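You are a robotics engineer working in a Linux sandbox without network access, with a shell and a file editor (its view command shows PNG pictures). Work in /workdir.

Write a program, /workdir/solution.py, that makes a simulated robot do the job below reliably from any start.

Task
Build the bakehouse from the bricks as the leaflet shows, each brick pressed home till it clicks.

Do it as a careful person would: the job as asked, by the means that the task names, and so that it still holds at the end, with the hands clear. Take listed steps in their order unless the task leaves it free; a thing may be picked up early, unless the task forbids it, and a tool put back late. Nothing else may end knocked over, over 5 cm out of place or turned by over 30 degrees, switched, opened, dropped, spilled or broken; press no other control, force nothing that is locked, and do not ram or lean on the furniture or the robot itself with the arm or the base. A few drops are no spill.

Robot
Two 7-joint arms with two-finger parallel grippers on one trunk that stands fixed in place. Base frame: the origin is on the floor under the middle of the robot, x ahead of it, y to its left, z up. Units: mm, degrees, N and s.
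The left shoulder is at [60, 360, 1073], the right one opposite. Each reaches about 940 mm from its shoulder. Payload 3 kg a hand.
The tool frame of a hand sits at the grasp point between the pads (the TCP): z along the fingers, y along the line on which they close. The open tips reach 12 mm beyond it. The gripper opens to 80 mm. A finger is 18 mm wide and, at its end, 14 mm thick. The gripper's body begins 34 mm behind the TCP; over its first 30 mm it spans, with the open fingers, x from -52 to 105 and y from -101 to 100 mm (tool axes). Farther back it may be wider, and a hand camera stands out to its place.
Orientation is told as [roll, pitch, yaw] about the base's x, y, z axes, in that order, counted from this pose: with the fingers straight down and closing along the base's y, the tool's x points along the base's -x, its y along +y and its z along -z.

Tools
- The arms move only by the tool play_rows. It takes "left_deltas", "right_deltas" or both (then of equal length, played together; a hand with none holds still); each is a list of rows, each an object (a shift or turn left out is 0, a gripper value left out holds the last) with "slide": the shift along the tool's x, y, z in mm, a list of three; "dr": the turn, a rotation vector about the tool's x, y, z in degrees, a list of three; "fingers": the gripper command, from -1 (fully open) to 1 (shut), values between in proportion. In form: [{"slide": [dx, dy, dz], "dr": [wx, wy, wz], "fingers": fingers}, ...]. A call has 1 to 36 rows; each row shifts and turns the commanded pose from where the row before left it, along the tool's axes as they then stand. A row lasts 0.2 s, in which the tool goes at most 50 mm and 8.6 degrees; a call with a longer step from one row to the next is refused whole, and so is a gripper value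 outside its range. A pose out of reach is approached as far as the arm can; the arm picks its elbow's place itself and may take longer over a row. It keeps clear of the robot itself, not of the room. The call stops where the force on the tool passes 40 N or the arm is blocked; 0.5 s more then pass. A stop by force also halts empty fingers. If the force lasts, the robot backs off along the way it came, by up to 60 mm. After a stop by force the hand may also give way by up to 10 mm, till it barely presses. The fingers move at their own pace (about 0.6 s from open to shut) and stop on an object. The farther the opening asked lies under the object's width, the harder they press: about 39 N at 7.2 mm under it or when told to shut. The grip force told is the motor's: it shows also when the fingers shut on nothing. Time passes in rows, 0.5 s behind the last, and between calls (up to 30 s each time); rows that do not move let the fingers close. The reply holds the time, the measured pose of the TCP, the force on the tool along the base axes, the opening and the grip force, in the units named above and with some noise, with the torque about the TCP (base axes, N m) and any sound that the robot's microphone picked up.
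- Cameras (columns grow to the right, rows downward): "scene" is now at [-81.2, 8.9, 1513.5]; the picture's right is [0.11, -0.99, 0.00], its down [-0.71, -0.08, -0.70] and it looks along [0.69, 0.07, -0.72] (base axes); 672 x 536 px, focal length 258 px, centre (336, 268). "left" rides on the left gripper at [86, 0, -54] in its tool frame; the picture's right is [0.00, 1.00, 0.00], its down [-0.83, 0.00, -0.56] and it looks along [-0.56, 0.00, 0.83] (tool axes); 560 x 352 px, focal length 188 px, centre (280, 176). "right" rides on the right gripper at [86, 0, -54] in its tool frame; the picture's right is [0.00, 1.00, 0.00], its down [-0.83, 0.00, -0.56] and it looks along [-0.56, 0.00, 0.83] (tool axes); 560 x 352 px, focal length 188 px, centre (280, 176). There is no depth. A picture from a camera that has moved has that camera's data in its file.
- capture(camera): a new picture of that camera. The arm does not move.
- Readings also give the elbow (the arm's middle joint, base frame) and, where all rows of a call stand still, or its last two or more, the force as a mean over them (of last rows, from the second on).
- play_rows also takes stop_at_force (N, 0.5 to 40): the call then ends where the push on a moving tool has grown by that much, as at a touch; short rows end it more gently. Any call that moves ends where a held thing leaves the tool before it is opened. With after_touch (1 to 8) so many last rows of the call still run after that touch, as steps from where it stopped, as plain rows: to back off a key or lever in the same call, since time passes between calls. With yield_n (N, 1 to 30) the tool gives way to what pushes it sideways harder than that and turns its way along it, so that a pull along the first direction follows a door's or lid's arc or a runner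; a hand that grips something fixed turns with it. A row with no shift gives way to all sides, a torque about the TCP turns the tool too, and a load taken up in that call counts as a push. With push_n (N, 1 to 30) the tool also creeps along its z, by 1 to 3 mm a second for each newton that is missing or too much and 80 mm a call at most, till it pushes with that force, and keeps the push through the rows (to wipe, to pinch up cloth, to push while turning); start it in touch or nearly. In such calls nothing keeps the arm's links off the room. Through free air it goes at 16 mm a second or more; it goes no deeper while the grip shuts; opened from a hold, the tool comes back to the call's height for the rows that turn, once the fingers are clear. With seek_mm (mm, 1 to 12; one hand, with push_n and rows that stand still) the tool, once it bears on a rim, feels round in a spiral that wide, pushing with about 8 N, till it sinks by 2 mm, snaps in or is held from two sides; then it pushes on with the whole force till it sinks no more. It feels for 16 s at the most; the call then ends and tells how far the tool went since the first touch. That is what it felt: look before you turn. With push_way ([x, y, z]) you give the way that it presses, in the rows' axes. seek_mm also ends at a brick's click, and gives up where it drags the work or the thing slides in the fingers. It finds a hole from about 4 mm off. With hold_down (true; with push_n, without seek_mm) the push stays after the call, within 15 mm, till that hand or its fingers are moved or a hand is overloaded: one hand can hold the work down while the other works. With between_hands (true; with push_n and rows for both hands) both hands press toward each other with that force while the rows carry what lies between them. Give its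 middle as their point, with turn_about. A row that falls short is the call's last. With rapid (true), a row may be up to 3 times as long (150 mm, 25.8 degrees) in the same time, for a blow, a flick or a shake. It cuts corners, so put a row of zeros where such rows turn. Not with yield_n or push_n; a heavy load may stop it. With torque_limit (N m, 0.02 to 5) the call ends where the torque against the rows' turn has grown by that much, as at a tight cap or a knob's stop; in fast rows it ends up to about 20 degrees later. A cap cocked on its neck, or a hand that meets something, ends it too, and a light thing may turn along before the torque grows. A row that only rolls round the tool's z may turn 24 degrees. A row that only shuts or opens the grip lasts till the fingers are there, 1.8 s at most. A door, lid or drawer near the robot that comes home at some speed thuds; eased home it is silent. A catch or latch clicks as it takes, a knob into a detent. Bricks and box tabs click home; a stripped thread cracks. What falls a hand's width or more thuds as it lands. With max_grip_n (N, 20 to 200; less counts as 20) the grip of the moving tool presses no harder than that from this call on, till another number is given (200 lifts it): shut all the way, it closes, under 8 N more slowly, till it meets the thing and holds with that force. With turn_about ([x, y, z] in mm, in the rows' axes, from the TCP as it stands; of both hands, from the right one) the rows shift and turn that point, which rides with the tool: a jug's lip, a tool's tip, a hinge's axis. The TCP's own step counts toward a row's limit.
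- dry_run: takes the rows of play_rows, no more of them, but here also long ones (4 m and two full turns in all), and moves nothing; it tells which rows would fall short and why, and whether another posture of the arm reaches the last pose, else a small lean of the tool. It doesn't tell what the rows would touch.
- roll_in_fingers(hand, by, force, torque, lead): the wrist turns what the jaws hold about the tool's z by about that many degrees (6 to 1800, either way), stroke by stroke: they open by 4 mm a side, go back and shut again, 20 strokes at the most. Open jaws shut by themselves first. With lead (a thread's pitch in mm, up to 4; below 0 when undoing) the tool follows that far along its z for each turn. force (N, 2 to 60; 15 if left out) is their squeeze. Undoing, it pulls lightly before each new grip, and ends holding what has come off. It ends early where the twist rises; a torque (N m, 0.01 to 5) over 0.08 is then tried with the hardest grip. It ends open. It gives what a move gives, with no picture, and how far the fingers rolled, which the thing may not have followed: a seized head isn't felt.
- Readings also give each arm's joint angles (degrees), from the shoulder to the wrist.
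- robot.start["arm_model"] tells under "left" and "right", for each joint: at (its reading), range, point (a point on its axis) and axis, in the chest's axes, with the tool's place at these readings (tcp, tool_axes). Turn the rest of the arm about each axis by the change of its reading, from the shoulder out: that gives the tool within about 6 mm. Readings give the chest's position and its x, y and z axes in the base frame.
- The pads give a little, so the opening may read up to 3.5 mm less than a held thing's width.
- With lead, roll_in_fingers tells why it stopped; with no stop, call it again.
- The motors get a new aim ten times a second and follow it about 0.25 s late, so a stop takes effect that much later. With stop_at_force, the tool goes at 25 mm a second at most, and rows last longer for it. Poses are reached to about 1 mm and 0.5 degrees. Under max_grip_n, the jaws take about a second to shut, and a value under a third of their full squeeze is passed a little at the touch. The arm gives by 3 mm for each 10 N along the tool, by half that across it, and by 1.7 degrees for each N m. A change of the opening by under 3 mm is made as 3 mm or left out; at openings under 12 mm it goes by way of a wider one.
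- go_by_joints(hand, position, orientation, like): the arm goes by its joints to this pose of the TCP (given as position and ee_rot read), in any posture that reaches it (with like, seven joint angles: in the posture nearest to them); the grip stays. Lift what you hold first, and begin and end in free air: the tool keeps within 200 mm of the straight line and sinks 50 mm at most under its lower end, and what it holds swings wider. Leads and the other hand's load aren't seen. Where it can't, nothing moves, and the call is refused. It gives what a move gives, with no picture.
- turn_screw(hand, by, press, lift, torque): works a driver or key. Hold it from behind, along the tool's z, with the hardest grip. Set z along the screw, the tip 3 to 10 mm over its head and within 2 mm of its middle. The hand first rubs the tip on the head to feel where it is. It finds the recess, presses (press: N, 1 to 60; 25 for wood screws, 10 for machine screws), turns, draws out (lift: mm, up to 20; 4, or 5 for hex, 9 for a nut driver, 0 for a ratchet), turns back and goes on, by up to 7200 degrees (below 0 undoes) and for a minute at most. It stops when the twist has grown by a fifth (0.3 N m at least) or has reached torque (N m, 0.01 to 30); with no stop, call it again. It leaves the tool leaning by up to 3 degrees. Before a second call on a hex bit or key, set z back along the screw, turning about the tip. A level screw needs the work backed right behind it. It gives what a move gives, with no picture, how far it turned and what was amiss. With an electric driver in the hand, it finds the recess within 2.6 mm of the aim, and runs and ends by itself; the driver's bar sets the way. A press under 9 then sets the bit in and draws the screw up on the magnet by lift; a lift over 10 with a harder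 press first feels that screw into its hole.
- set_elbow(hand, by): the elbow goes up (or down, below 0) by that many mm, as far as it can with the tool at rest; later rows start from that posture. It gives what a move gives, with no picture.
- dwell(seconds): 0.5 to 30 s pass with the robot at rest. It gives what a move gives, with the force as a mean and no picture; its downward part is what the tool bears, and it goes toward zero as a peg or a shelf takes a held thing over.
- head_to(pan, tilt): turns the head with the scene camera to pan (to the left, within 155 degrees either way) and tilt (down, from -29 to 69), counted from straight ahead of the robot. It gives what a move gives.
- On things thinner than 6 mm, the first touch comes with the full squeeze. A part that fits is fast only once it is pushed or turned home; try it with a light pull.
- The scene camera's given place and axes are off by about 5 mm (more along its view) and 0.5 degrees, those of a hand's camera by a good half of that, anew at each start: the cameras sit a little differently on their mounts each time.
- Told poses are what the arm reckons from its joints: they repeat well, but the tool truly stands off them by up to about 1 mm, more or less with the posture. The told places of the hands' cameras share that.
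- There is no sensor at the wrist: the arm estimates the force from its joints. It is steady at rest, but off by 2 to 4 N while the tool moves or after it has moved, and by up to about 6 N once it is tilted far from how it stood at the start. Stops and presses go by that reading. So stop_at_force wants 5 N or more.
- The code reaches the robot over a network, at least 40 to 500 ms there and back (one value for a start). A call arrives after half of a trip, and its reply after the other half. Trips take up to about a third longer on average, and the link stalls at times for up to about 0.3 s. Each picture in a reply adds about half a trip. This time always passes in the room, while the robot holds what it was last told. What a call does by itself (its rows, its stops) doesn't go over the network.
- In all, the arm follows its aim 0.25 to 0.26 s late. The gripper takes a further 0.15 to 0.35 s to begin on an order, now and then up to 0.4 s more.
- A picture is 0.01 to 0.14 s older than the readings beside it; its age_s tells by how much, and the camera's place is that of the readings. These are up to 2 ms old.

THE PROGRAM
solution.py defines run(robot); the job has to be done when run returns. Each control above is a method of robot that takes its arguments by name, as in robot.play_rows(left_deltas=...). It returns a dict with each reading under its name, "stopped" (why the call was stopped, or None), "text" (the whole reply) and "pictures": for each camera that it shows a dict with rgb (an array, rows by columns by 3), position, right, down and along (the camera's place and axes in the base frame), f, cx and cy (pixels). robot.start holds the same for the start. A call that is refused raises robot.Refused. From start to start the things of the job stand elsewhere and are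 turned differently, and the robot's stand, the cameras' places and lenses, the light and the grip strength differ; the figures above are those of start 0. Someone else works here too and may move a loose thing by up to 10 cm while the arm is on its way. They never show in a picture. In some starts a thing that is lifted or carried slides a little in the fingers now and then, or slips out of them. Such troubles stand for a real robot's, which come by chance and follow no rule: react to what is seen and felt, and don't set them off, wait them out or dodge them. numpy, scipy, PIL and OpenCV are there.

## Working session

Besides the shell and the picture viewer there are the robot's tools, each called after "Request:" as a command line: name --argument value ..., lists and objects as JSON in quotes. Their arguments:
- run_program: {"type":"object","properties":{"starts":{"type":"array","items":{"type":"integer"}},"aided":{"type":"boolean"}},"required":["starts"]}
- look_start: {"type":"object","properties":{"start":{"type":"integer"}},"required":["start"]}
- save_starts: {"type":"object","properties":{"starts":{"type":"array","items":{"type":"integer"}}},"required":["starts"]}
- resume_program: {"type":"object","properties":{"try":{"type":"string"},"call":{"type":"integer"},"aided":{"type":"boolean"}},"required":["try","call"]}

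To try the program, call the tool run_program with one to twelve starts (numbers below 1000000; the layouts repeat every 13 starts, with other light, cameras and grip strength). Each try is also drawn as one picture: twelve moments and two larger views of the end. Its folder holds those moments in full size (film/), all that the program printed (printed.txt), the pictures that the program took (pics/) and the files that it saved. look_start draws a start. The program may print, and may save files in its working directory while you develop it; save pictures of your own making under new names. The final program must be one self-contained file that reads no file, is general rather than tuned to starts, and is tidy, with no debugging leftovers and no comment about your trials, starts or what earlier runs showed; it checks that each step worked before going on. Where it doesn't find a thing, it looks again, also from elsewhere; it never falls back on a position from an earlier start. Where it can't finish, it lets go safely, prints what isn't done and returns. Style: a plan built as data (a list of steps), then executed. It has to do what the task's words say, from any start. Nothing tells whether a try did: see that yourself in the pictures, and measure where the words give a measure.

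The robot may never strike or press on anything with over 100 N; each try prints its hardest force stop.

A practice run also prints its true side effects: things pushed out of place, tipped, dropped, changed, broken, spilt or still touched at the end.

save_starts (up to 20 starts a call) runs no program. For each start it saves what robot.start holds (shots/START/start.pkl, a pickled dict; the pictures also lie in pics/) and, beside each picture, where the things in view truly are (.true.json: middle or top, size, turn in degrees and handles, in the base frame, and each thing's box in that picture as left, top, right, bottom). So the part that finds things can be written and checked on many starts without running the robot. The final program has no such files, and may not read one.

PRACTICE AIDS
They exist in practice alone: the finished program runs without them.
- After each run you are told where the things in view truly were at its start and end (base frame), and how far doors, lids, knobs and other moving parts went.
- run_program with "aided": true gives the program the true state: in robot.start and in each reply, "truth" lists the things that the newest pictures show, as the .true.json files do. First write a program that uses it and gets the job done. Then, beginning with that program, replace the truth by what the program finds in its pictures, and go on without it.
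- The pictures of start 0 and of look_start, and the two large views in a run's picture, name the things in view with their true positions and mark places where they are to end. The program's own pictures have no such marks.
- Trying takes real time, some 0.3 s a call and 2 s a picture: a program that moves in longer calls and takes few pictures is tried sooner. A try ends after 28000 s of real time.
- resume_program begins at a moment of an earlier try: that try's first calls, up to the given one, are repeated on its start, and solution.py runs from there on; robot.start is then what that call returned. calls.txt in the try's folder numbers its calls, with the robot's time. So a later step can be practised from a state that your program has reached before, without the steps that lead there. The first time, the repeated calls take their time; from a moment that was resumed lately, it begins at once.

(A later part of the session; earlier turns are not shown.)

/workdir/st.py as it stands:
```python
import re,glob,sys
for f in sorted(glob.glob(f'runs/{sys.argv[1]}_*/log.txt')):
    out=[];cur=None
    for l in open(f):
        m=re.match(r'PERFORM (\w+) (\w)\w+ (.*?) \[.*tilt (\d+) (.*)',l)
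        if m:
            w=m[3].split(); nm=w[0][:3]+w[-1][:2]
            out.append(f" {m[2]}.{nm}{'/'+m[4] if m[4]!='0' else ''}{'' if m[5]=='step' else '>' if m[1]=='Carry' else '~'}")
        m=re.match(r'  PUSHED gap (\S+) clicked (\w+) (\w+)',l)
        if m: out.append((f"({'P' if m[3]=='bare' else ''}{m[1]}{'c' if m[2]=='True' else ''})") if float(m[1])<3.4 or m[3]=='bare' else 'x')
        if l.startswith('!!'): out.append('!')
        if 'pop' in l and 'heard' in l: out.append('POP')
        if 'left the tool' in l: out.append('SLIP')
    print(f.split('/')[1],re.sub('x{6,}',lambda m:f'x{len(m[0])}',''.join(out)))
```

Request:
run_program --starts '[13,18,23,24,22,28,30,33,14,19,21,25]' --aided true

```text
start 13: the program ran to its end; ended at 944 s after 502 calls; force stops 0; side effects: none; picture: runs/026_start13/film.png
truly, at the start (base frame, mm): green base plate middle [746.0, -206.0, 745.0], turned 83.0 degrees; orange two-by-two building plate middle [667.0, 221.0, 745.0], turned 88.0 degrees; grey two-by-two brick middle [850.0, -334.0, 752.0], turned 168.0 degrees; grey two-by-two brick middle [645.0, -71.0, 752.0], turned -35.0 degrees; white two-by-six arch brick middle [768.0, -23.0, 752.0], turned -157.0 degrees; white two-by-two brick middle [650.0, -327.0, 752.0], turned -71.0 degrees; white two-by-two brick middle [610.0, 193.0, 752.0], turned -96.0 degrees; brown two-by-eight building plate middle [642.0, 342.0, 745.0], turned -133.0 degrees; red two-by-two brick middle [777.0, -386.0, 752.0], turned -54.0 degrees; red two-by-three sloped brick middle [905.0, -138.0, 752.0], turned -146.0 degrees; red two-by-three sloped brick middle [647.0, 0.0, 752.0], turned 46.0 degrees; black two-by-two brick middle [714.0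, -326.0, 752.0], turned -91.0 degrees; brown two-by-two brick middle [804.0, 329.0, 752.0], turned -118.0 degrees; yellow two-by-two sloped brick middle [613.0, -233.0, 752.0], turned 36.0 degrees; white round brick middle [671.0, 134.0, 752.0], turned 126.0 degrees
truly, at the end (base frame, mm): green base plate middle [646.0, -151.0, 745.0], turned 85.0 degrees; orange two-by-two building plate middle [629.0, -166.0, 752.0], turned -5.0 degrees; grey two-by-two brick middle [632.0, -134.0, 758.0], turned 175.0 degrees; grey two-by-two brick middle [626.0, -197.0, 758.0], turned -95.0 degrees; white two-by-six arch brick middle [629.0, -166.0, 777.0], turned -95.0 degrees; white two-by-two brick middle [626.0, -198.0, 796.0], turned -5.0 degrees; brown two-by-eight building plate middle [629.0, -166.0, 809.0], turned -95.0 degrees; red two-by-two brick middle [629.0, -166.0, 822.0], turned -95.0 degrees; red two-by-three sloped brick middle [633.0, -126.0, 822.0], turned 85.0 degrees; red two-by-three sloped brick middle [625.0, -206.0, 822.0], turned -95.0 degrees; black two-by-two brick middle [629.0, -166.0, 841.0], turned -5.0 degrees; brown two-by-two brick middle [684.0, -90.0, 758.0], turned 175.0 degrees; yellow two-by-two sloped brick middle [684.0, -90.0, 777.0], turned 85.0 degrees; white round brick middle [622.0, -157.0, 861.0], turned 119.0 degrees
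Trying again, since the red slope met something on its way down.

start 18: the program ran to its end; ended at 1122 s after 494 calls; force stops 0; side effects: none; picture: runs/026_start18/film.png
truly, at the start (base frame, mm): green base plate middle [780.0, 56.0, 745.0], turned 99.0 degrees; orange two-by-two building plate middle [632.0, 403.0, 745.0], turned -156.0 degrees; grey two-by-two brick middle [759.0, -250.0, 752.0], turned 58.0 degrees; grey two-by-two brick middle [759.0, -74.0, 752.0], turned 80.0 degrees; white two-by-six arch brick middle [614.0, 223.0, 752.0], turned 129.0 degrees; white two-by-two brick middle [690.0, -165.0, 752.0], turned 6.0 degrees; white two-by-two brick middle [768.0, 498.0, 752.0], turned 110.0 degrees; brown two-by-eight building plate middle [752.0, 285.0, 745.0], turned -165.0 degrees; red two-by-two brick middle [885.0, -116.0, 752.0], turned 146.0 degrees; red two-by-three sloped brick middle [628.0, -181.0, 752.0], turned -156.0 degrees; red two-by-three sloped brick middle [668.0, -4.0, 752.0], turned -42.0 degrees; black two-by-two brick middle [646.0, -292.0, 752.0], turned 172.0 degrees; brown two-by-two brick middle [706.0, 205.0, 752.0], turned -157.0 degrees; yellow two-by-two sloped brick middle [601.0, -99.0, 752.0], turned 65.0 degrees; white round brick middle [626.0, 82.0, 752.0], turned -172.0 degrees
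truly, at the end (base frame, mm): green base plate middle [725.0, -2.0, 745.0], turned 98.0 degrees; orange two-by-two building plate middle [738.0, 16.0, 752.0], turned -172.0 degrees; grey two-by-two brick middle [743.0, -16.0, 758.0], turned -172.0 degrees; grey two-by-two brick middle [734.0, 47.0, 758.0], turned -172.0 degrees; white two-by-six arch brick middle [738.0, 16.0, 777.0], turned 98.0 degrees; white two-by-two brick middle [734.0, 47.0, 797.0], turned 98.0 degrees; white two-by-two brick middle [743.0, -16.0, 797.0], turned 98.0 degrees; brown two-by-eight building plate middle [738.0, 16.0, 809.0], turned 98.0 degrees; red two-by-two brick middle [738.0, 16.0, 822.0], turned -171.0 degrees; red two-by-three sloped brick middle [744.0, -24.0, 822.0], turned -82.0 degrees; red two-by-three sloped brick middle [733.0, 55.0, 822.0], turned 98.0 degrees; black two-by-two brick middle [738.0, 16.0, 841.0], turned -171.0 degrees; brown two-by-two brick middle [703.0, -70.0, 758.0], turned 98.0 degrees; yellow two-by-two sloped brick middle [703.0, -70.0, 777.0], turned -82.0 degrees; white round brick middle [748.0, 9.0, 861.0], turned 104.0 degrees

start 23: the program ran to its end; ended at 1430 s after 743 calls; force stops 0; side effects: none; picture: runs/026_start23/film.png
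truly, at the start (base frame, mm): green base plate middle [797.0, 141.0, 745.0], turned -26.0 degrees; orange two-by-two building plate middle [620.0, 339.0, 745.0], turned -104.0 degrees; grey two-by-two brick middle [859.0, -395.0, 752.0], turned 80.0 degrees; grey two-by-two brick middle [813.0, -36.0, 752.0], turned -142.0 degrees; white two-by-six arch brick middle [754.0, -155.0, 752.0], turned 104.0 degrees; white two-by-two brick middle [673.0, -25.0, 752.0], turned -83.0 degrees; white two-by-two brick middle [665.0, 245.0, 752.0], turned -7.0 degrees; brown two-by-eight building plate middle [775.0, 345.0, 745.0], turned -7.0 degrees; red two-by-two brick middle [668.0, -232.0, 752.0], turned -131.0 degrees; red two-by-three sloped brick middle [605.0, 115.0, 752.0], turned 112.0 degrees; red two-by-three sloped brick middle [731.0, -354.0, 752.0], turned -80.0 degrees; black two-by-two brick middle [886.0, -44.0, 752.0], turned 74.0 degrees; brown two-by-two brick middle [598.0, 44.0, 752.0], turned -174.0 degrees; yellow two-by-two sloped brick middle [852.0, -264.0, 752.0], turned -26.0 degrees; white round brick middle [620.0, -70.0, 752.0], turned -102.0 degrees
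truly, at the end (base frame, mm): green base plate middle [679.0, 24.0, 745.0], turned -24.0 degrees; orange two-by-two building plate middle [671.0, 45.0, 752.0], turned -114.0 degrees; grey two-by-two brick middle [701.0, 32.0, 758.0], turned 66.0 degrees; grey two-by-two brick middle [642.0, 58.0, 758.0], turned -24.0 degrees; white two-by-six arch brick middle [671.0, 45.0, 777.0], turned 156.0 degrees; white two-by-two brick middle [642.0, 58.0, 797.0], turned -24.0 degrees; white two-by-two brick middle [701.0, 32.0, 797.0], turned 66.0 degrees; brown two-by-eight building plate middle [671.0, 45.0, 809.0], turned -24.0 degrees; red two-by-two brick middle [672.0, 45.0, 822.0], turned 156.0 degrees; red two-by-three sloped brick middle [635.0, 61.0, 822.0], turned 156.0 degrees; red two-by-three sloped brick middle [708.0, 29.0, 822.0], turned -24.0 degrees; black two-by-two brick middle [672.0, 45.0, 841.0], turned -24.0 degrees; brown two-by-two brick middle [725.0, -32.0, 758.0], turned 66.0 degrees; yellow two-by-two sloped brick middle [725.0, -32.0, 777.0], turned -24.0 degrees; white round brick middle [682.0, 49.0, 861.0], turned -93.0 degrees
Trying again, since the red slope met something on its way down.
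Trying again, since the white round brick doesn't go onto its studs.
Trying again, since the white round brick didn't stay on its studs.

start 24: the program ran to its end; ended at 942 s after 491 calls; force stops 0; side effects: none; picture: runs/026_start24/film.png
truly, at the start (base frame, mm): green base plate middle [800.0, -92.0, 745.0], turned 136.0 degrees; orange two-by-two building plate middle [788.0, 176.0, 745.0], turned 21.0 degrees; grey two-by-two brick middle [658.0, -24.0, 752.0], turned 164.0 degrees; grey two-by-two brick middle [656.0, -105.0, 752.0], turned -80.0 degrees; white two-by-six arch brick middle [803.0, 434.0, 752.0], turned 31.0 degrees; white two-by-two brick middle [692.0, -384.0, 752.0], turned -48.0 degrees; white two-by-two brick middle [737.0, 41.0, 752.0], turned -56.0 degrees; brown two-by-eight building plate middle [626.0, 174.0, 745.0], turned -97.0 degrees; red two-by-two brick middle [733.0, -322.0, 752.0], turned 131.0 degrees; red two-by-three sloped brick middle [595.0, -130.0, 752.0], turned 12.0 degrees; red two-by-three sloped brick middle [850.0, -318.0, 752.0], turned -14.0 degrees; black two-by-two brick middle [743.0, -229.0, 752.0], turned -60.0 degrees; brown two-by-two brick middle [634.0, 361.0, 752.0], turned 4.0 degrees; yellow two-by-two sloped brick middle [665.0, -262.0, 752.0], turned -47.0 degrees; white round brick middle [770.0, 279.0, 752.0], turned -31.0 degrees
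truly, at the end (base frame, mm): green base plate middle [678.0, -2.0, 745.0], turned 136.0 degrees; orange two-by-two building plate middle [678.0, 21.0, 752.0], turned -44.0 degrees; grey two-by-two brick middle [701.0, -1.0, 758.0], turned 136.0 degrees; grey two-by-two brick middle [655.0, 43.0, 758.0], turned 46.0 degrees; white two-by-six arch brick middle [678.0, 21.0, 777.0], turned -44.0 degrees; white two-by-two brick middle [701.0, -1.0, 796.0], turned 46.0 degrees; white two-by-two brick middle [655.0, 43.0, 796.0], turned 46.0 degrees; brown two-by-eight building plate middle [678.0, 21.0, 809.0], turned -44.0 degrees; red two-by-two brick middle [678.0, 21.0, 822.0], turned 136.0 degrees; red two-by-three sloped brick middle [649.0, 49.0, 822.0], turned 136.0 degrees; red two-by-three sloped brick middle [707.0, -7.0, 822.0], turned -44.0 degrees; black two-by-two brick middle [678.0, 21.0, 841.0], turned -44.0 degrees; brown two-by-two brick middle [702.0, -69.0, 758.0], turned -134.0 degrees; yellow two-by-two sloped brick middle [702.0, -69.0, 777.0], turned -44.0 degrees; white round brick middle [689.0, 21.0, 861.0], turned 23.0 degrees
Trying again, since the brown brick has left the fingers.

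start 22: the program ran to its end; ended at 1132 s after 640 calls; force stops 0; side effects: none; picture: runs/026_start22/film.png
truly, at the start (base frame, mm): green base plate middle [629.0, -289.0, 745.0], turned -90.0 degrees; orange two-by-two building plate middle [832.0, 298.0, 745.0], turned -47.0 degrees; grey two-by-two brick middle [595.0, -432.0, 752.0], turned -100.0 degrees; grey two-by-two brick middle [778.0, -80.0, 752.0], turned 115.0 degrees; white two-by-six arch brick middle [831.0, 5.0, 752.0], turned 52.0 degrees; white two-by-two brick middle [786.0, -281.0, 752.0], turned -147.0 degrees; white two-by-two brick middle [695.0, 239.0, 752.0], turned 61.0 degrees; brown two-by-eight building plate middle [643.0, 361.0, 745.0], turned 93.0 degrees; red two-by-two brick middle [654.0, -520.0, 752.0], turned 6.0 degrees; red two-by-three sloped brick middle [706.0, -99.0, 752.0], turned 135.0 degrees; red two-by-three sloped brick middle [798.0, -192.0, 752.0], turned 15.0 degrees; black two-by-two brick middle [759.0, -525.0, 752.0], turned -67.0 degrees; brown two-by-two brick middle [748.0, 51.0, 752.0], turned -133.0 degrees; yellow two-by-two sloped brick middle [861.0, -451.0, 752.0], turned -35.0 degrees; white round brick middle [588.0, -52.0, 752.0], turned 157.0 degrees
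truly, at the end (base frame, mm): green base plate middle [673.0, -109.0, 745.0], turned -91.0 degrees; orange two-by-two building plate middle [689.0, -94.0, 752.0], turned -91.0 degrees; grey two-by-two brick middle [688.0, -126.0, 758.0], turned -91.0 degrees; grey two-by-two brick middle [689.0, -62.0, 758.0], turned 179.0 degrees; white two-by-six arch brick middle [689.0, -94.0, 777.0], turned 89.0 degrees; white two-by-two brick middle [689.0, -62.0, 797.0], turned 179.0 degrees; white two-by-two brick middle [688.0, -126.0, 797.0], turned -1.0 degrees; brown two-by-eight building plate middle [689.0, -94.0, 809.0], turned 89.0 degrees; red two-by-two brick middle [689.0, -94.0, 822.0], turned 89.0 degrees; red two-by-three sloped brick middle [688.0, -134.0, 822.0], turned -91.0 degrees; red two-by-three sloped brick middle [690.0, -54.0, 822.0], turned 89.0 degrees; black two-by-two brick middle [689.0, -94.0, 841.0], turned -91.0 degrees; brown two-by-two brick middle [640.0, -173.0, 758.0], turned 179.0 degrees; yellow two-by-two sloped brick middle [640.0, -173.0, 777.0], turned -91.0 degrees; white round brick middle [697.0, -102.0, 861.0], turned -146.0 degrees
Trying again, since the black brick has left the fingers.

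start 28: the program ran to its end; ended at 1021 s after 478 calls; force stops 1, the hardest at 40 N; side effects: none; picture: runs/026_start28/film.png
truly, at the start (base frame, mm): green base plate middle [749.0, -118.0, 745.0], turned 90.0 degrees; orange two-by-two building plate middle [738.0, 216.0, 745.0], turned 73.0 degrees; grey two-by-two brick middle [887.0, -268.0, 752.0], turned 36.0 degrees; grey two-by-two brick middle [727.0, -347.0, 752.0], turned 41.0 degrees; white two-by-six arch brick middle [888.0, -133.0, 752.0], turned -75.0 degrees; white two-by-two brick middle [616.0, -310.0, 752.0], turned -132.0 degrees; white two-by-two brick middle [655.0, 27.0, 752.0], turned 174.0 degrees; brown two-by-eight building plate middle [910.0, 169.0, 745.0], turned 153.0 degrees; red two-by-two brick middle [801.0, -406.0, 752.0], turned 173.0 degrees; red two-by-three sloped brick middle [680.0, -425.0, 752.0], turned 115.0 degrees; red two-by-three sloped brick middle [603.0, -415.0, 752.0], turned 1.0 degrees; black two-by-two brick middle [650.0, -501.0, 752.0], turned 97.0 degrees; brown two-by-two brick middle [659.0, 263.0, 752.0], turned 10.0 degrees; yellow two-by-two sloped brick middle [689.0, -264.0, 752.0], turned -67.0 degrees; white round brick middle [796.0, 190.0, 752.0], turned -148.0 degrees
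truly, at the end (base frame, mm): green base plate middle [668.0, -99.0, 745.0], turned 89.0 degrees; orange two-by-two building plate middle [684.0, -83.0, 752.0], turned -1.0 degrees; grey two-by-two brick middle [684.0, -115.0, 758.0], turned 89.0 degrees; grey two-by-two brick middle [684.0, -51.0, 758.0], turned 90.0 degrees; white two-by-six arch brick middle [684.0, -83.0, 777.0], turned -91.0 degrees; white two-by-two brick middle [684.0, -115.0, 797.0], turned -91.0 degrees; white two-by-two brick middle [684.0, -51.0, 797.0], turned 179.0 degrees; brown two-by-eight building plate middle [684.0, -83.0, 809.0], turned 89.0 degrees; red two-by-two brick middle [684.0, -83.0, 822.0], turned -91.0 degrees; red two-by-three sloped brick middle [684.0, -123.0, 822.0], turned -91.0 degrees; red two-by-three sloped brick middle [684.0, -43.0, 822.0], turned 89.0 degrees; black two-by-two brick middle [684.0, -83.0, 841.0], turned 89.0 degrees; brown two-by-two brick middle [635.0, -162.0, 758.0], turned 179.0 degrees; yellow two-by-two sloped brick middle [635.0, -162.0, 777.0], turned -91.0 degrees; white round brick middle [692.0, -91.0, 861.0], turned -140.0 degrees

start 30: the program ran to its end; ended at 888 s after 501 calls; force stops 2, the hardest at 40 N; side effects: none; picture: runs/026_start30/film.png
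truly, at the start (base frame, mm): green base plate middle [829.0, 22.0, 745.0], turned 178.0 degrees; orange two-by-two building plate middle [694.0, 166.0, 745.0], turned 158.0 degrees; grey two-by-two brick middle [837.0, -356.0, 752.0], turned -84.0 degrees; grey two-by-two brick middle [751.0, -163.0, 752.0], turned 7.0 degrees; white two-by-six arch brick middle [711.0, 376.0, 752.0], turned -107.0 degrees; white two-by-two brick middle [678.0, 29.0, 752.0], turned -42.0 degrees; white two-by-two brick middle [757.0, 145.0, 752.0], turned 32.0 degrees; brown two-by-eight building plate middle [883.0, 362.0, 745.0], turned -31.0 degrees; red two-by-two brick middle [597.0, -86.0, 752.0], turned 153.0 degrees; red two-by-three sloped brick middle [782.0, -102.0, 752.0], turned 133.0 degrees; red two-by-three sloped brick middle [672.0, -220.0, 752.0], turned 155.0 degrees; black two-by-two brick middle [748.0, -407.0, 752.0], turned -19.0 degrees; brown two-by-two brick middle [668.0, -59.0, 752.0], turned 14.0 degrees; yellow two-by-two sloped brick middle [686.0, -346.0, 752.0], turned 46.0 degrees; white round brick middle [611.0, 166.0, 752.0], turned -23.0 degrees
truly, at the end (base frame, mm): green base plate middle [662.0, -197.0, 745.0], turned 178.0 degrees; orange two-by-two building plate middle [647.0, -180.0, 752.0], turned -2.0 degrees; grey two-by-two brick middle [679.0, -181.0, 758.0], turned -92.0 degrees; grey two-by-two brick middle [615.0, -179.0, 758.0], turned -92.0 degrees; white two-by-six arch brick middle [647.0, -180.0, 777.0], turned 178.0 degrees; white two-by-two brick middle [615.0, -179.0, 796.0], turned -2.0 degrees; white two-by-two brick middle [679.0, -181.0, 796.0], turned -2.0 degrees; brown two-by-eight building plate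 middle [647.0, -180.0, 809.0], turned 178.0 degrees; red two-by-two brick middle [647.0, -180.0, 822.0], turned 178.0 degrees; red two-by-three sloped brick middle [687.0, -181.0, 822.0], turned -2.0 degrees; red two-by-three sloped brick middle [607.0, -179.0, 822.0], turned 178.0 degrees; black two-by-two brick middle [647.0, -180.0, 841.0], turned 88.0 degrees; brown two-by-two brick middle [725.0, -231.0, 758.0], turned -92.0 degrees; yellow two-by-two sloped brick middle [725.0, -231.0, 777.0], turned -2.0 degrees; white round brick middle [655.0, -172.0, 860.0], turned -84.0 degrees

start 33: the program ran to its end; ended at 1150 s after 550 calls; force stops 0; side effects: none; picture: runs/026_start33/film.png
truly, at the start (base frame, mm): green base plate middle [800.0, 68.0, 745.0], turned 8.0 degrees; orange two-by-two building plate middle [629.0, -95.0, 745.0], turned 36.0 degrees; grey two-by-two brick middle [785.0, -42.0, 752.0], turned 177.0 degrees; grey two-by-two brick middle [675.0, -18.0, 752.0], turned -178.0 degrees; white two-by-six arch brick middle [770.0, 209.0, 752.0], turned 26.0 degrees; white two-by-two brick middle [811.0, -415.0, 752.0], turned 148.0 degrees; white two-by-two brick middle [624.0, 298.0, 752.0], turned -159.0 degrees; brown two-by-eight building plate middle [642.0, 480.0, 745.0], turned 149.0 degrees; red two-by-two brick middle [729.0, -153.0, 752.0], turned -163.0 degrees; red two-by-three sloped brick middle [699.0, -329.0, 752.0], turned -151.0 degrees; red two-by-three sloped brick middle [615.0, 56.0, 752.0], turned -172.0 degrees; black two-by-two brick middle [923.0, -196.0, 752.0], turned -108.0 degrees; brown two-by-two brick middle [862.0, 304.0, 752.0], turned 170.0 degrees; yellow two-by-two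 sloped brick middle [612.0, -20.0, 752.0], turned -172.0 degrees; white round brick middle [579.0, 245.0, 752.0], turned 117.0 degrees
truly, at the end (base frame, mm): green base plate middle [667.0, 109.0, 745.0], turned 8.0 degrees; orange two-by-two building plate middle [649.0, 123.0, 752.0], turned 8.0 degrees; grey two-by-two brick middle [617.0, 118.0, 758.0], turned -172.0 degrees; grey two-by-two brick middle [680.0, 127.0, 758.0], turned -82.0 degrees; white two-by-six arch brick middle [649.0, 123.0, 777.0], turned 8.0 degrees; white two-by-two brick middle [680.0, 127.0, 797.0], turned -172.0 degrees; white two-by-two brick middle [617.0, 118.0, 797.0], turned 98.0 degrees; brown two-by-eight building plate middle [649.0, 123.0, 809.0], turned -172.0 degrees; red two-by-two brick middle [649.0, 123.0, 822.0], turned -172.0 degrees; red two-by-three sloped brick middle [688.0, 128.0, 822.0], turned 8.0 degrees; red two-by-three sloped brick middle [609.0, 117.0, 822.0], turned -172.0 degrees; black two-by-two brick middle [649.0, 123.0, 841.0], turned -82.0 degrees; brown two-by-two brick middle [734.0, 86.0, 758.0], turned 8.0 degrees; yellow two-by-two sloped brick middle [734.0, 86.0, 777.0], turned 8.0 degrees; white round brick middle [655.0, 132.0, 861.0], turned 162.0 degrees

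start 14: the program ran to its end; ended at 1022 s after 515 calls; force stops 0; side effects: none; picture: runs/026_start14/film.png
truly, at the start (base frame, mm): green base plate middle [782.0, -127.0, 745.0], turned 109.0 degrees; orange two-by-two building plate middle [647.0, 123.0, 745.0], turned 143.0 degrees; grey two-by-two brick middle [855.0, -332.0, 752.0], turned 49.0 degrees; grey two-by-two brick middle [868.0, -437.0, 752.0], turned 93.0 degrees; white two-by-six arch brick middle [659.0, 377.0, 752.0], turned 144.0 degrees; white two-by-two brick middle [644.0, -225.0, 752.0], turned -91.0 degrees; white two-by-two brick middle [916.0, 300.0, 752.0], turned 174.0 degrees; brown two-by-eight building plate middle [778.0, 90.0, 745.0], turned 25.0 degrees; red two-by-two brick middle [696.0, 11.0, 752.0], turned -170.0 degrees; red two-by-three sloped brick middle [618.0, 5.0, 752.0], turned -77.0 degrees; red two-by-three sloped brick middle [716.0, -453.0, 752.0], turned -24.0 degrees; black two-by-two brick middle [745.0, -349.0, 752.0], turned 173.0 degrees; brown two-by-two brick middle [626.0, 231.0, 752.0], turned 109.0 degrees; yellow two-by-two sloped brick middle [662.0, -111.0, 752.0], turned -177.0 degrees; white round brick middle [580.0, 153.0, 752.0], turned -88.0 degrees
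truly, at the end (base frame, mm): green base plate middle [730.0, -10.0, 745.0], turned 107.0 degrees; orange two-by-two building plate middle [741.0, 10.0, 752.0], turned -163.0 degrees; grey two-by-two brick middle [732.0, 40.0, 758.0], turned 17.0 degrees; grey two-by-two brick middle [750.0, -21.0, 758.0], turned 17.0 degrees; white two-by-six arch brick middle [741.0, 10.0, 777.0], turned 107.0 degrees; white two-by-two brick middle [732.0, 41.0, 797.0], turned -73.0 degrees; white two-by-two brick middle [750.0, -21.0, 796.0], turned -163.0 degrees; brown two-by-eight building plate middle [741.0, 10.0, 809.0], turned -73.0 degrees; red two-by-two brick middle [741.0, 10.0, 822.0], turned -163.0 degrees; red two-by-three sloped brick middle [729.0, 48.0, 822.0], turned 107.0 degrees; red two-by-three sloped brick middle [752.0, -28.0, 822.0], turned -73.0 degrees; black two-by-two brick middle [741.0, 10.0, 841.0], turned -163.0 degrees; brown two-by-two brick middle [718.0, -81.0, 758.0], turned -73.0 degrees; yellow two-by-two sloped brick middle [718.0, -81.0, 777.0], turned -73.0 degrees; white round brick middle [751.0, 4.0, 861.0], turned -104.0 degrees

start 19: the program ran to its end; ended at 916 s after 477 calls; force stops 0; side effects: none; picture: runs/026_start19/film.png
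truly, at the start (base frame, mm): green base plate middle [842.0, -20.0, 745.0], turned -46.0 degrees; orange two-by-two building plate middle [587.0, 161.0, 745.0], turned -74.0 degrees; grey two-by-two brick middle [688.0, -9.0, 752.0], turned -145.0 degrees; grey two-by-two brick middle [606.0, 87.0, 752.0], turned -68.0 degrees; white two-by-six arch brick middle [715.0, 185.0, 752.0], turned 96.0 degrees; white two-by-two brick middle [685.0, -218.0, 752.0], turned -176.0 degrees; white two-by-two brick middle [656.0, 143.0, 752.0], turned 162.0 degrees; brown two-by-eight building plate middle [824.0, 214.0, 745.0], turned -143.0 degrees; red two-by-two brick middle [819.0, -372.0, 752.0], turned 155.0 degrees; red two-by-three sloped brick middle [618.0, -109.0, 752.0], turned 18.0 degrees; red two-by-three sloped brick middle [610.0, -39.0, 752.0], turned -97.0 degrees; black two-by-two brick middle [710.0, -135.0, 752.0], turned -29.0 degrees; brown two-by-two brick middle [717.0, 392.0, 752.0], turned -102.0 degrees; yellow two-by-two sloped brick middle [676.0, -387.0, 752.0], turned -152.0 degrees; white round brick middle [766.0, 117.0, 752.0], turned -82.0 degrees
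truly, at the end (base frame, mm): green base plate middle [726.0, -4.0, 745.0], turned -43.0 degrees; orange two-by-two building plate middle [725.0, 19.0, 752.0], turned -43.0 degrees; grey two-by-two brick middle [748.0, -3.0, 758.0], turned -133.0 degrees; grey two-by-two brick middle [702.0, 41.0, 758.0], turned -43.0 degrees; white two-by-six arch brick middle [725.0, 19.0, 777.0], turned 137.0 degrees; white two-by-two brick middle [748.0, -3.0, 796.0], turned -133.0 degrees; white two-by-two brick middle [702.0, 41.0, 797.0], turned -133.0 degrees; brown two-by-eight building plate middle [725.0, 19.0, 809.0], turned -43.0 degrees; red two-by-two brick middle [725.0, 19.0, 822.0], turned -133.0 degrees; red two-by-three sloped brick middle [754.0, -9.0, 822.0], turned -43.0 degrees; red two-by-three sloped brick middle [696.0, 46.0, 822.0], turned 137.0 degrees; black two-by-two brick middle [725.0, 19.0, 841.0], turned -43.0 degrees; brown two-by-two brick middle [750.0, -71.0, 758.0], turned 47.0 degrees; yellow two-by-two sloped brick middle [750.0, -71.0, 777.0], turned -43.0 degrees; white round brick middle [737.0, 19.0, 861.0], turned -34.0 degrees
Trying again, since the white brick has left the fingers.

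start 21: the program ran to its end; ended at 938 s after 505 calls; force stops 0; side effects: none; picture: runs/026_start21/film.png
truly, at the start (base frame, mm): green base plate middle [820.0, 190.0, 745.0], turned -174.0 degrees; orange two-by-two building plate middle [773.0, -35.0, 745.0], turned -166.0 degrees; grey two-by-two brick middle [844.0, -19.0, 752.0], turned -93.0 degrees; grey two-by-two brick middle [809.0, -305.0, 752.0], turned 44.0 degrees; white two-by-six arch brick middle [716.0, 393.0, 752.0], turned 86.0 degrees; white two-by-two brick middle [740.0, 46.0, 752.0], turned 101.0 degrees; white two-by-two brick middle [670.0, 280.0, 752.0], turned -146.0 degrees; brown two-by-eight building plate middle [630.0, 392.0, 745.0], turned -108.0 degrees; red two-by-two brick middle [809.0, -226.0, 752.0], turned 79.0 degrees; red two-by-three sloped brick middle [696.0, -251.0, 752.0], turned -122.0 degrees; red two-by-three sloped brick middle [611.0, -166.0, 752.0], turned -151.0 degrees; black two-by-two brick middle [879.0, 39.0, 752.0], turned -58.0 degrees; brown two-by-two brick middle [657.0, 178.0, 752.0], turned -162.0 degrees; yellow two-by-two sloped brick middle [792.0, -104.0, 752.0], turned -39.0 degrees; white round brick middle [887.0, 390.0, 752.0], turned -136.0 degrees
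truly, at the end (base frame, mm): green base plate middle [668.0, 150.0, 745.0], turned -174.0 degrees; orange two-by-two building plate middle [650.0, 164.0, 752.0], turned -174.0 degrees; grey two-by-two brick middle [618.0, 161.0, 758.0], turned -84.0 degrees; grey two-by-two brick middle [682.0, 167.0, 758.0], turned 96.0 degrees; white two-by-six arch brick middle [650.0, 164.0, 777.0], turned -174.0 degrees; white two-by-two brick middle [618.0, 161.0, 796.0], turned 96.0 degrees; white two-by-two brick middle [682.0, 167.0, 797.0], turned -174.0 degrees; brown two-by-eight building plate middle [650.0, 164.0, 809.0], turned 6.0 degrees; red two-by-two brick middle [650.0, 164.0, 822.0], turned -174.0 degrees; red two-by-three sloped brick middle [690.0, 168.0, 822.0], turned 6.0 degrees; red two-by-three sloped brick middle [610.0, 160.0, 822.0], turned -174.0 degrees; black two-by-two brick middle [650.0, 164.0, 841.0], turned -174.0 degrees; brown two-by-two brick middle [735.0, 125.0, 758.0], turned -84.0 degrees; yellow two-by-two sloped brick middle [735.0, 125.0, 777.0], turned 6.0 degrees; white round brick middle [657.0, 173.0, 861.0], turned -12.0 degrees

start 25: the program ran to its end; ended at 1194 s after 661 calls; force stops 1, the hardest at 40 N; side effects: none; picture: runs/026_start25/film.png
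truly, at the start (base frame, mm): green base plate middle [871.0, 118.0, 745.0], turned 123.0 degrees; orange two-by-two building plate middle [807.0, 527.0, 745.0], turned 18.0 degrees; grey two-by-two brick middle [656.0, -116.0, 752.0], turned -38.0 degrees; grey two-by-two brick middle [740.0, -309.0, 752.0], turned 176.0 degrees; white two-by-six arch brick middle [848.0, -53.0, 752.0], turned 24.0 degrees; white two-by-two brick middle [738.0, -218.0, 752.0], turned 101.0 degrees; white two-by-two brick middle [694.0, 290.0, 752.0], turned -2.0 degrees; brown two-by-eight building plate middle [633.0, 165.0, 745.0], turned 91.0 degrees; red two-by-two brick middle [747.0, -118.0, 752.0], turned 87.0 degrees; red two-by-three sloped brick middle [696.0, -44.0, 752.0], turned 135.0 degrees; red two-by-three sloped brick middle [680.0, -269.0, 752.0], turned 97.0 degrees; black two-by-two brick middle [750.0, 118.0, 752.0], turned 150.0 degrees; brown two-by-two brick middle [690.0, 186.0, 752.0], turned -118.0 degrees; yellow two-by-two sloped brick middle [592.0, -258.0, 752.0], turned 165.0 degrees; white round brick middle [837.0, 275.0, 752.0], turned 12.0 degrees
truly, at the end (base frame, mm): green base plate middle [708.0, 21.0, 745.0], turned 124.0 degrees; orange two-by-two building plate middle [713.0, 43.0, 752.0], turned 34.0 degrees; grey two-by-two brick middle [695.0, 70.0, 758.0], turned -56.0 degrees; grey two-by-two brick middle [730.0, 17.0, 758.0], turned -56.0 degrees; white two-by-six arch brick middle [713.0, 43.0, 777.0], turned -56.0 degrees; white two-by-two brick middle [695.0, 70.0, 797.0], turned -146.0 degrees; white two-by-two brick middle [731.0, 17.0, 797.0], turned 34.0 degrees; brown two-by-eight building plate middle [713.0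, 43.0, 809.0], turned 124.0 degrees; red two-by-two brick middle [713.0, 43.0, 822.0], turned 124.0 degrees; red two-by-three sloped brick middle [690.0, 76.0, 822.0], turned 124.0 degrees; red two-by-three sloped brick middle [735.0, 10.0, 822.0], turned -56.0 degrees; black two-by-two brick middle [713.0, 43.0, 842.0], turned -146.0 degrees; brown two-by-two brick middle [718.0, -50.0, 758.0], turned -146.0 degrees; yellow two-by-two sloped brick middle [718.0, -50.0, 777.0], turned -56.0 degrees; white round brick middle [724.0, 41.0, 861.0], turned -51.0 degrees
```

```bash
cd /workdir && export OMP_NUM_THREADS=1 OPENBLAS_NUM_THREADS=1 && python st.py 026
```

```text
026_start13  r.yelsl> r.grebr> r.grepl~ r.redsl/45~ l.orapl(2.1)(P0.3c) r.grebr(0.3c) r.grebr(0.3c) r.whiar(0.1c) r.whibr(0.3c) l.whibr(0.1c) l.lonpl(0.9c) r.redbr(0.0c) r.redsl(0.3c) r.redsl/15> r.redsl! r.redsl(0.0c) r.blabrxx(0.4c) l.brobr/15xx(-0.19c)POP(P0.4)(P0.9c) l.whibr(0.3c) r.yelsl/15(0.49c)
026_start14  l.redbr> l.lonpl> r.grepl~ l.whibr/25> l.orapl(1.2)(P-0.1c) r.grebr(-0.0c) r.grebr/15(0.59c) l.redsl> l.whiar(-0.1c) r.whibr(0.3c) l.whibr(-0.0c) l.lonpl(0.7)(P-0.3c) l.redbr(0.2c) r.redsl(-0.0c) r.redsl(0.5c) r.blabrxx(-0.2c) l.brobr/15(-0.01c) l.whibrxPOP(-0.4c)(P-0.3)(P-0.1c) r.yelsl/15(-0.59c)
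026_start18  l.redsl> r.grebr> l.grepl~ r.redbr/35~ l.orapl(2.6)(P0.5c) r.grebr(-0.2c) r.grebr(-0.3c) l.whiar(0.2c) r.whibr(-0.2c) l.whibrx(0.05c) l.lonpl(0.81)(P0.7c) r.redbr/15(-0.21c) r.redsl(-0.1c) r.redslxx(-0.3c) r.blabr(-2.74c)(P-0.6) l.brobr/15(0.09c) l.whibr(2.5)(P0.6c) r.yelsl> r.yelsl/15(-0.29c)
026_start19  r.grebr> l.whibr> r.grepl/35~ r.orapl(2.1)(P0.3c) l.grebr(-0.2c) r.grebr(0.1c) l.whiar(0.3c) l.whibr(-0.0c) r.whibrSLIP! r.whibr(-0.2c) l.lonpl(0.4)(P-0.3c) r.redbr(-0.0c) r.redsl(0.4c) l.redsl(-0.0c) r.blabr(-0.0c) l.brobr> r.brobr/15(-0.01c) l.whibr(1.9c)(P-0.7) r.yelsl/15(-0.29c)
026_start21  l.brobr> l.grepl~ r.grebr/25> l.blabr/45~ r.orapl/15(1.59)(P0.05c) r.grebr(0.1c) r.grebr/15x(0.29c) l.whiar(0.7c) l.whibr(0.2c) l.whibr(3.0)(P0.95c) l.lonpl(0.1c) r.redbrx(-0.1c) r.redsl(0.1c) r.redsl> l.redsl(0.9c) r.blabr/25> r.blabr(0.1c) l.brobr/15(-0.31c) l.whibr/15(-2.1c)(P-0.05) r.yelsl> l.yelsl/15(0.29c)
026_start22  r.redsl> r.grepl~ l.orapl(1.7)(P-0.2c) r.grebrx(0.0c) r.grebr(0.8c) r.whiar/15> r.whiar(-0.1c) r.whibr(0.0c) l.whibr(0.2c) l.lonpl(0.2c) r.redbr(0.6c) r.redsl(0.6)(P0.7c) r.redsl(2.65)(P4.7)(P4.7)xx(0.4c) r.blabrSLIP! r.blabr> r.blabrxxxx(-0.1c) l.brobr/15(-0.11c) r.whibr(0.1c) r.yelsl/15> r.yelsl/15(-0.39c)
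026_start23  l.redsl> l.brobr> r.whibr> l.grepl~ r.blabr/45~ l.orapl(1.3)(P-0.35c) r.grebr/15(-0.01c) r.grebr/15(0.69c) r.whiar(-0.2c) r.whibr(0.3c) l.whibr(-0.4c) l.lonpl(0.1c) r.redbrx(0.4c) l.redsl! l.redsl(-0.1c) r.redsl(-0.1c) r.blabr/15(-0.11c) r.brobr/15(0.29c) r.whibrx18! r.whibr(2.9)(P-8.05)(P-7.65)! r.whibrx(3.0)(P0.75c) r.yelsl/15> r.yelsl/15x(-0.01c)
026_start24  r.grebr> l.whibr> r.grepl~ l.orapl(2.9)(P0.15c) l.grebr(0.1c) l.grebr(-0.3c) l.whiar(0.4c) l.whibr(-0.0c) r.whibrx(P4.25)(P3.95)(-0.15c) l.lonpl(-0.1c) r.redbr(-0.0c) l.redsl(-0.7c) r.redsl(0.4c) r.blabr(0.0c) l.brobr/15SLIP! l.brobr/15(-0.31c) l.whibr(0.9c) r.yelsl/15(3.19)(P0.15c)
026_start25  l.blabr> l.redsl> l.grepl/25~ l.orapl(2.8)(P0.15c) l.grebr(0.2c) r.grebr(-1.0c) r.whiar/25> r.whiar(0.1c) r.whibrx9(-0.4c) l.whibrx7(3.3)(P0.05c) l.lonpl(-0.0c) r.redbrx(0.3c) l.redsl(0.2c) r.redsl(0.5c) l.blabrxx(0.1c) l.brobr/15x(-0.31c) l.whibr(-0.3c) r.yelsl/15(0.09c)
026_start28  r.grepl~ l.lonpl/35> r.whiar/35~ l.orapl(1.2)(P0.15c) r.grebr(0.1c) r.grebr/15(0.01c) r.whiar(0.1c) r.whibr(0.1c) r.whibr(-0.93c) l.lonpl(0.5c) r.redbr(0.1c) r.redsl(0.3)(P0.25)(P0.35c) r.redsl(0.3c) r.blabr(0.1c) l.brobr/15(0.09c) l.whibrxxxx(3.1)(P0.15c) r.yelsl/15(-0.19c)
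026_start30  r.redsl> l.brobr> r.grebr> r.redsl> l.grepl/25~ l.orapl/15(1.39)(P0.25c) r.grebr(0.1c) r.grebr(-0.1c) l.whiar/15(0.09c) r.whibr(0.2c) l.whibr/15(-3.81c)(P0.15) l.lonpl/15> r.lonpl(0.4c) r.redbr(-0.2c) r.redsl(-2.0c)(P0.15) r.redsl(-2.0c)(P0.25) r.blabr(-2.1)POP(P0.05c)(P1.25) r.brobr/15(-0.31c) r.whibr(0.8)(P0.25c) r.yelsl/15(-0.11c)
026_start33  l.whiar> r.redsl> l.grepl/15~ r.blabr/45> l.orapl(2.0)(P0.15c) r.grebr(0.0c) r.grebr> r.grebr(-0.1c) l.whiar(0.2c) l.whibr(1.9c)(P0.05) r.whibr(-0.1c) l.lonpl(-0.4c) r.redbrx(-0.5)(P0.25c) r.redsl(-1.46)(P4.45)(P4.55)(-2.15c)(P0.35) r.redsl(-0.2c) r.blabr(3.2)(P0.45c) l.brobr/15(1.09c) l.whibr(-0.2c) l.yelsl/15(0.09c)
```

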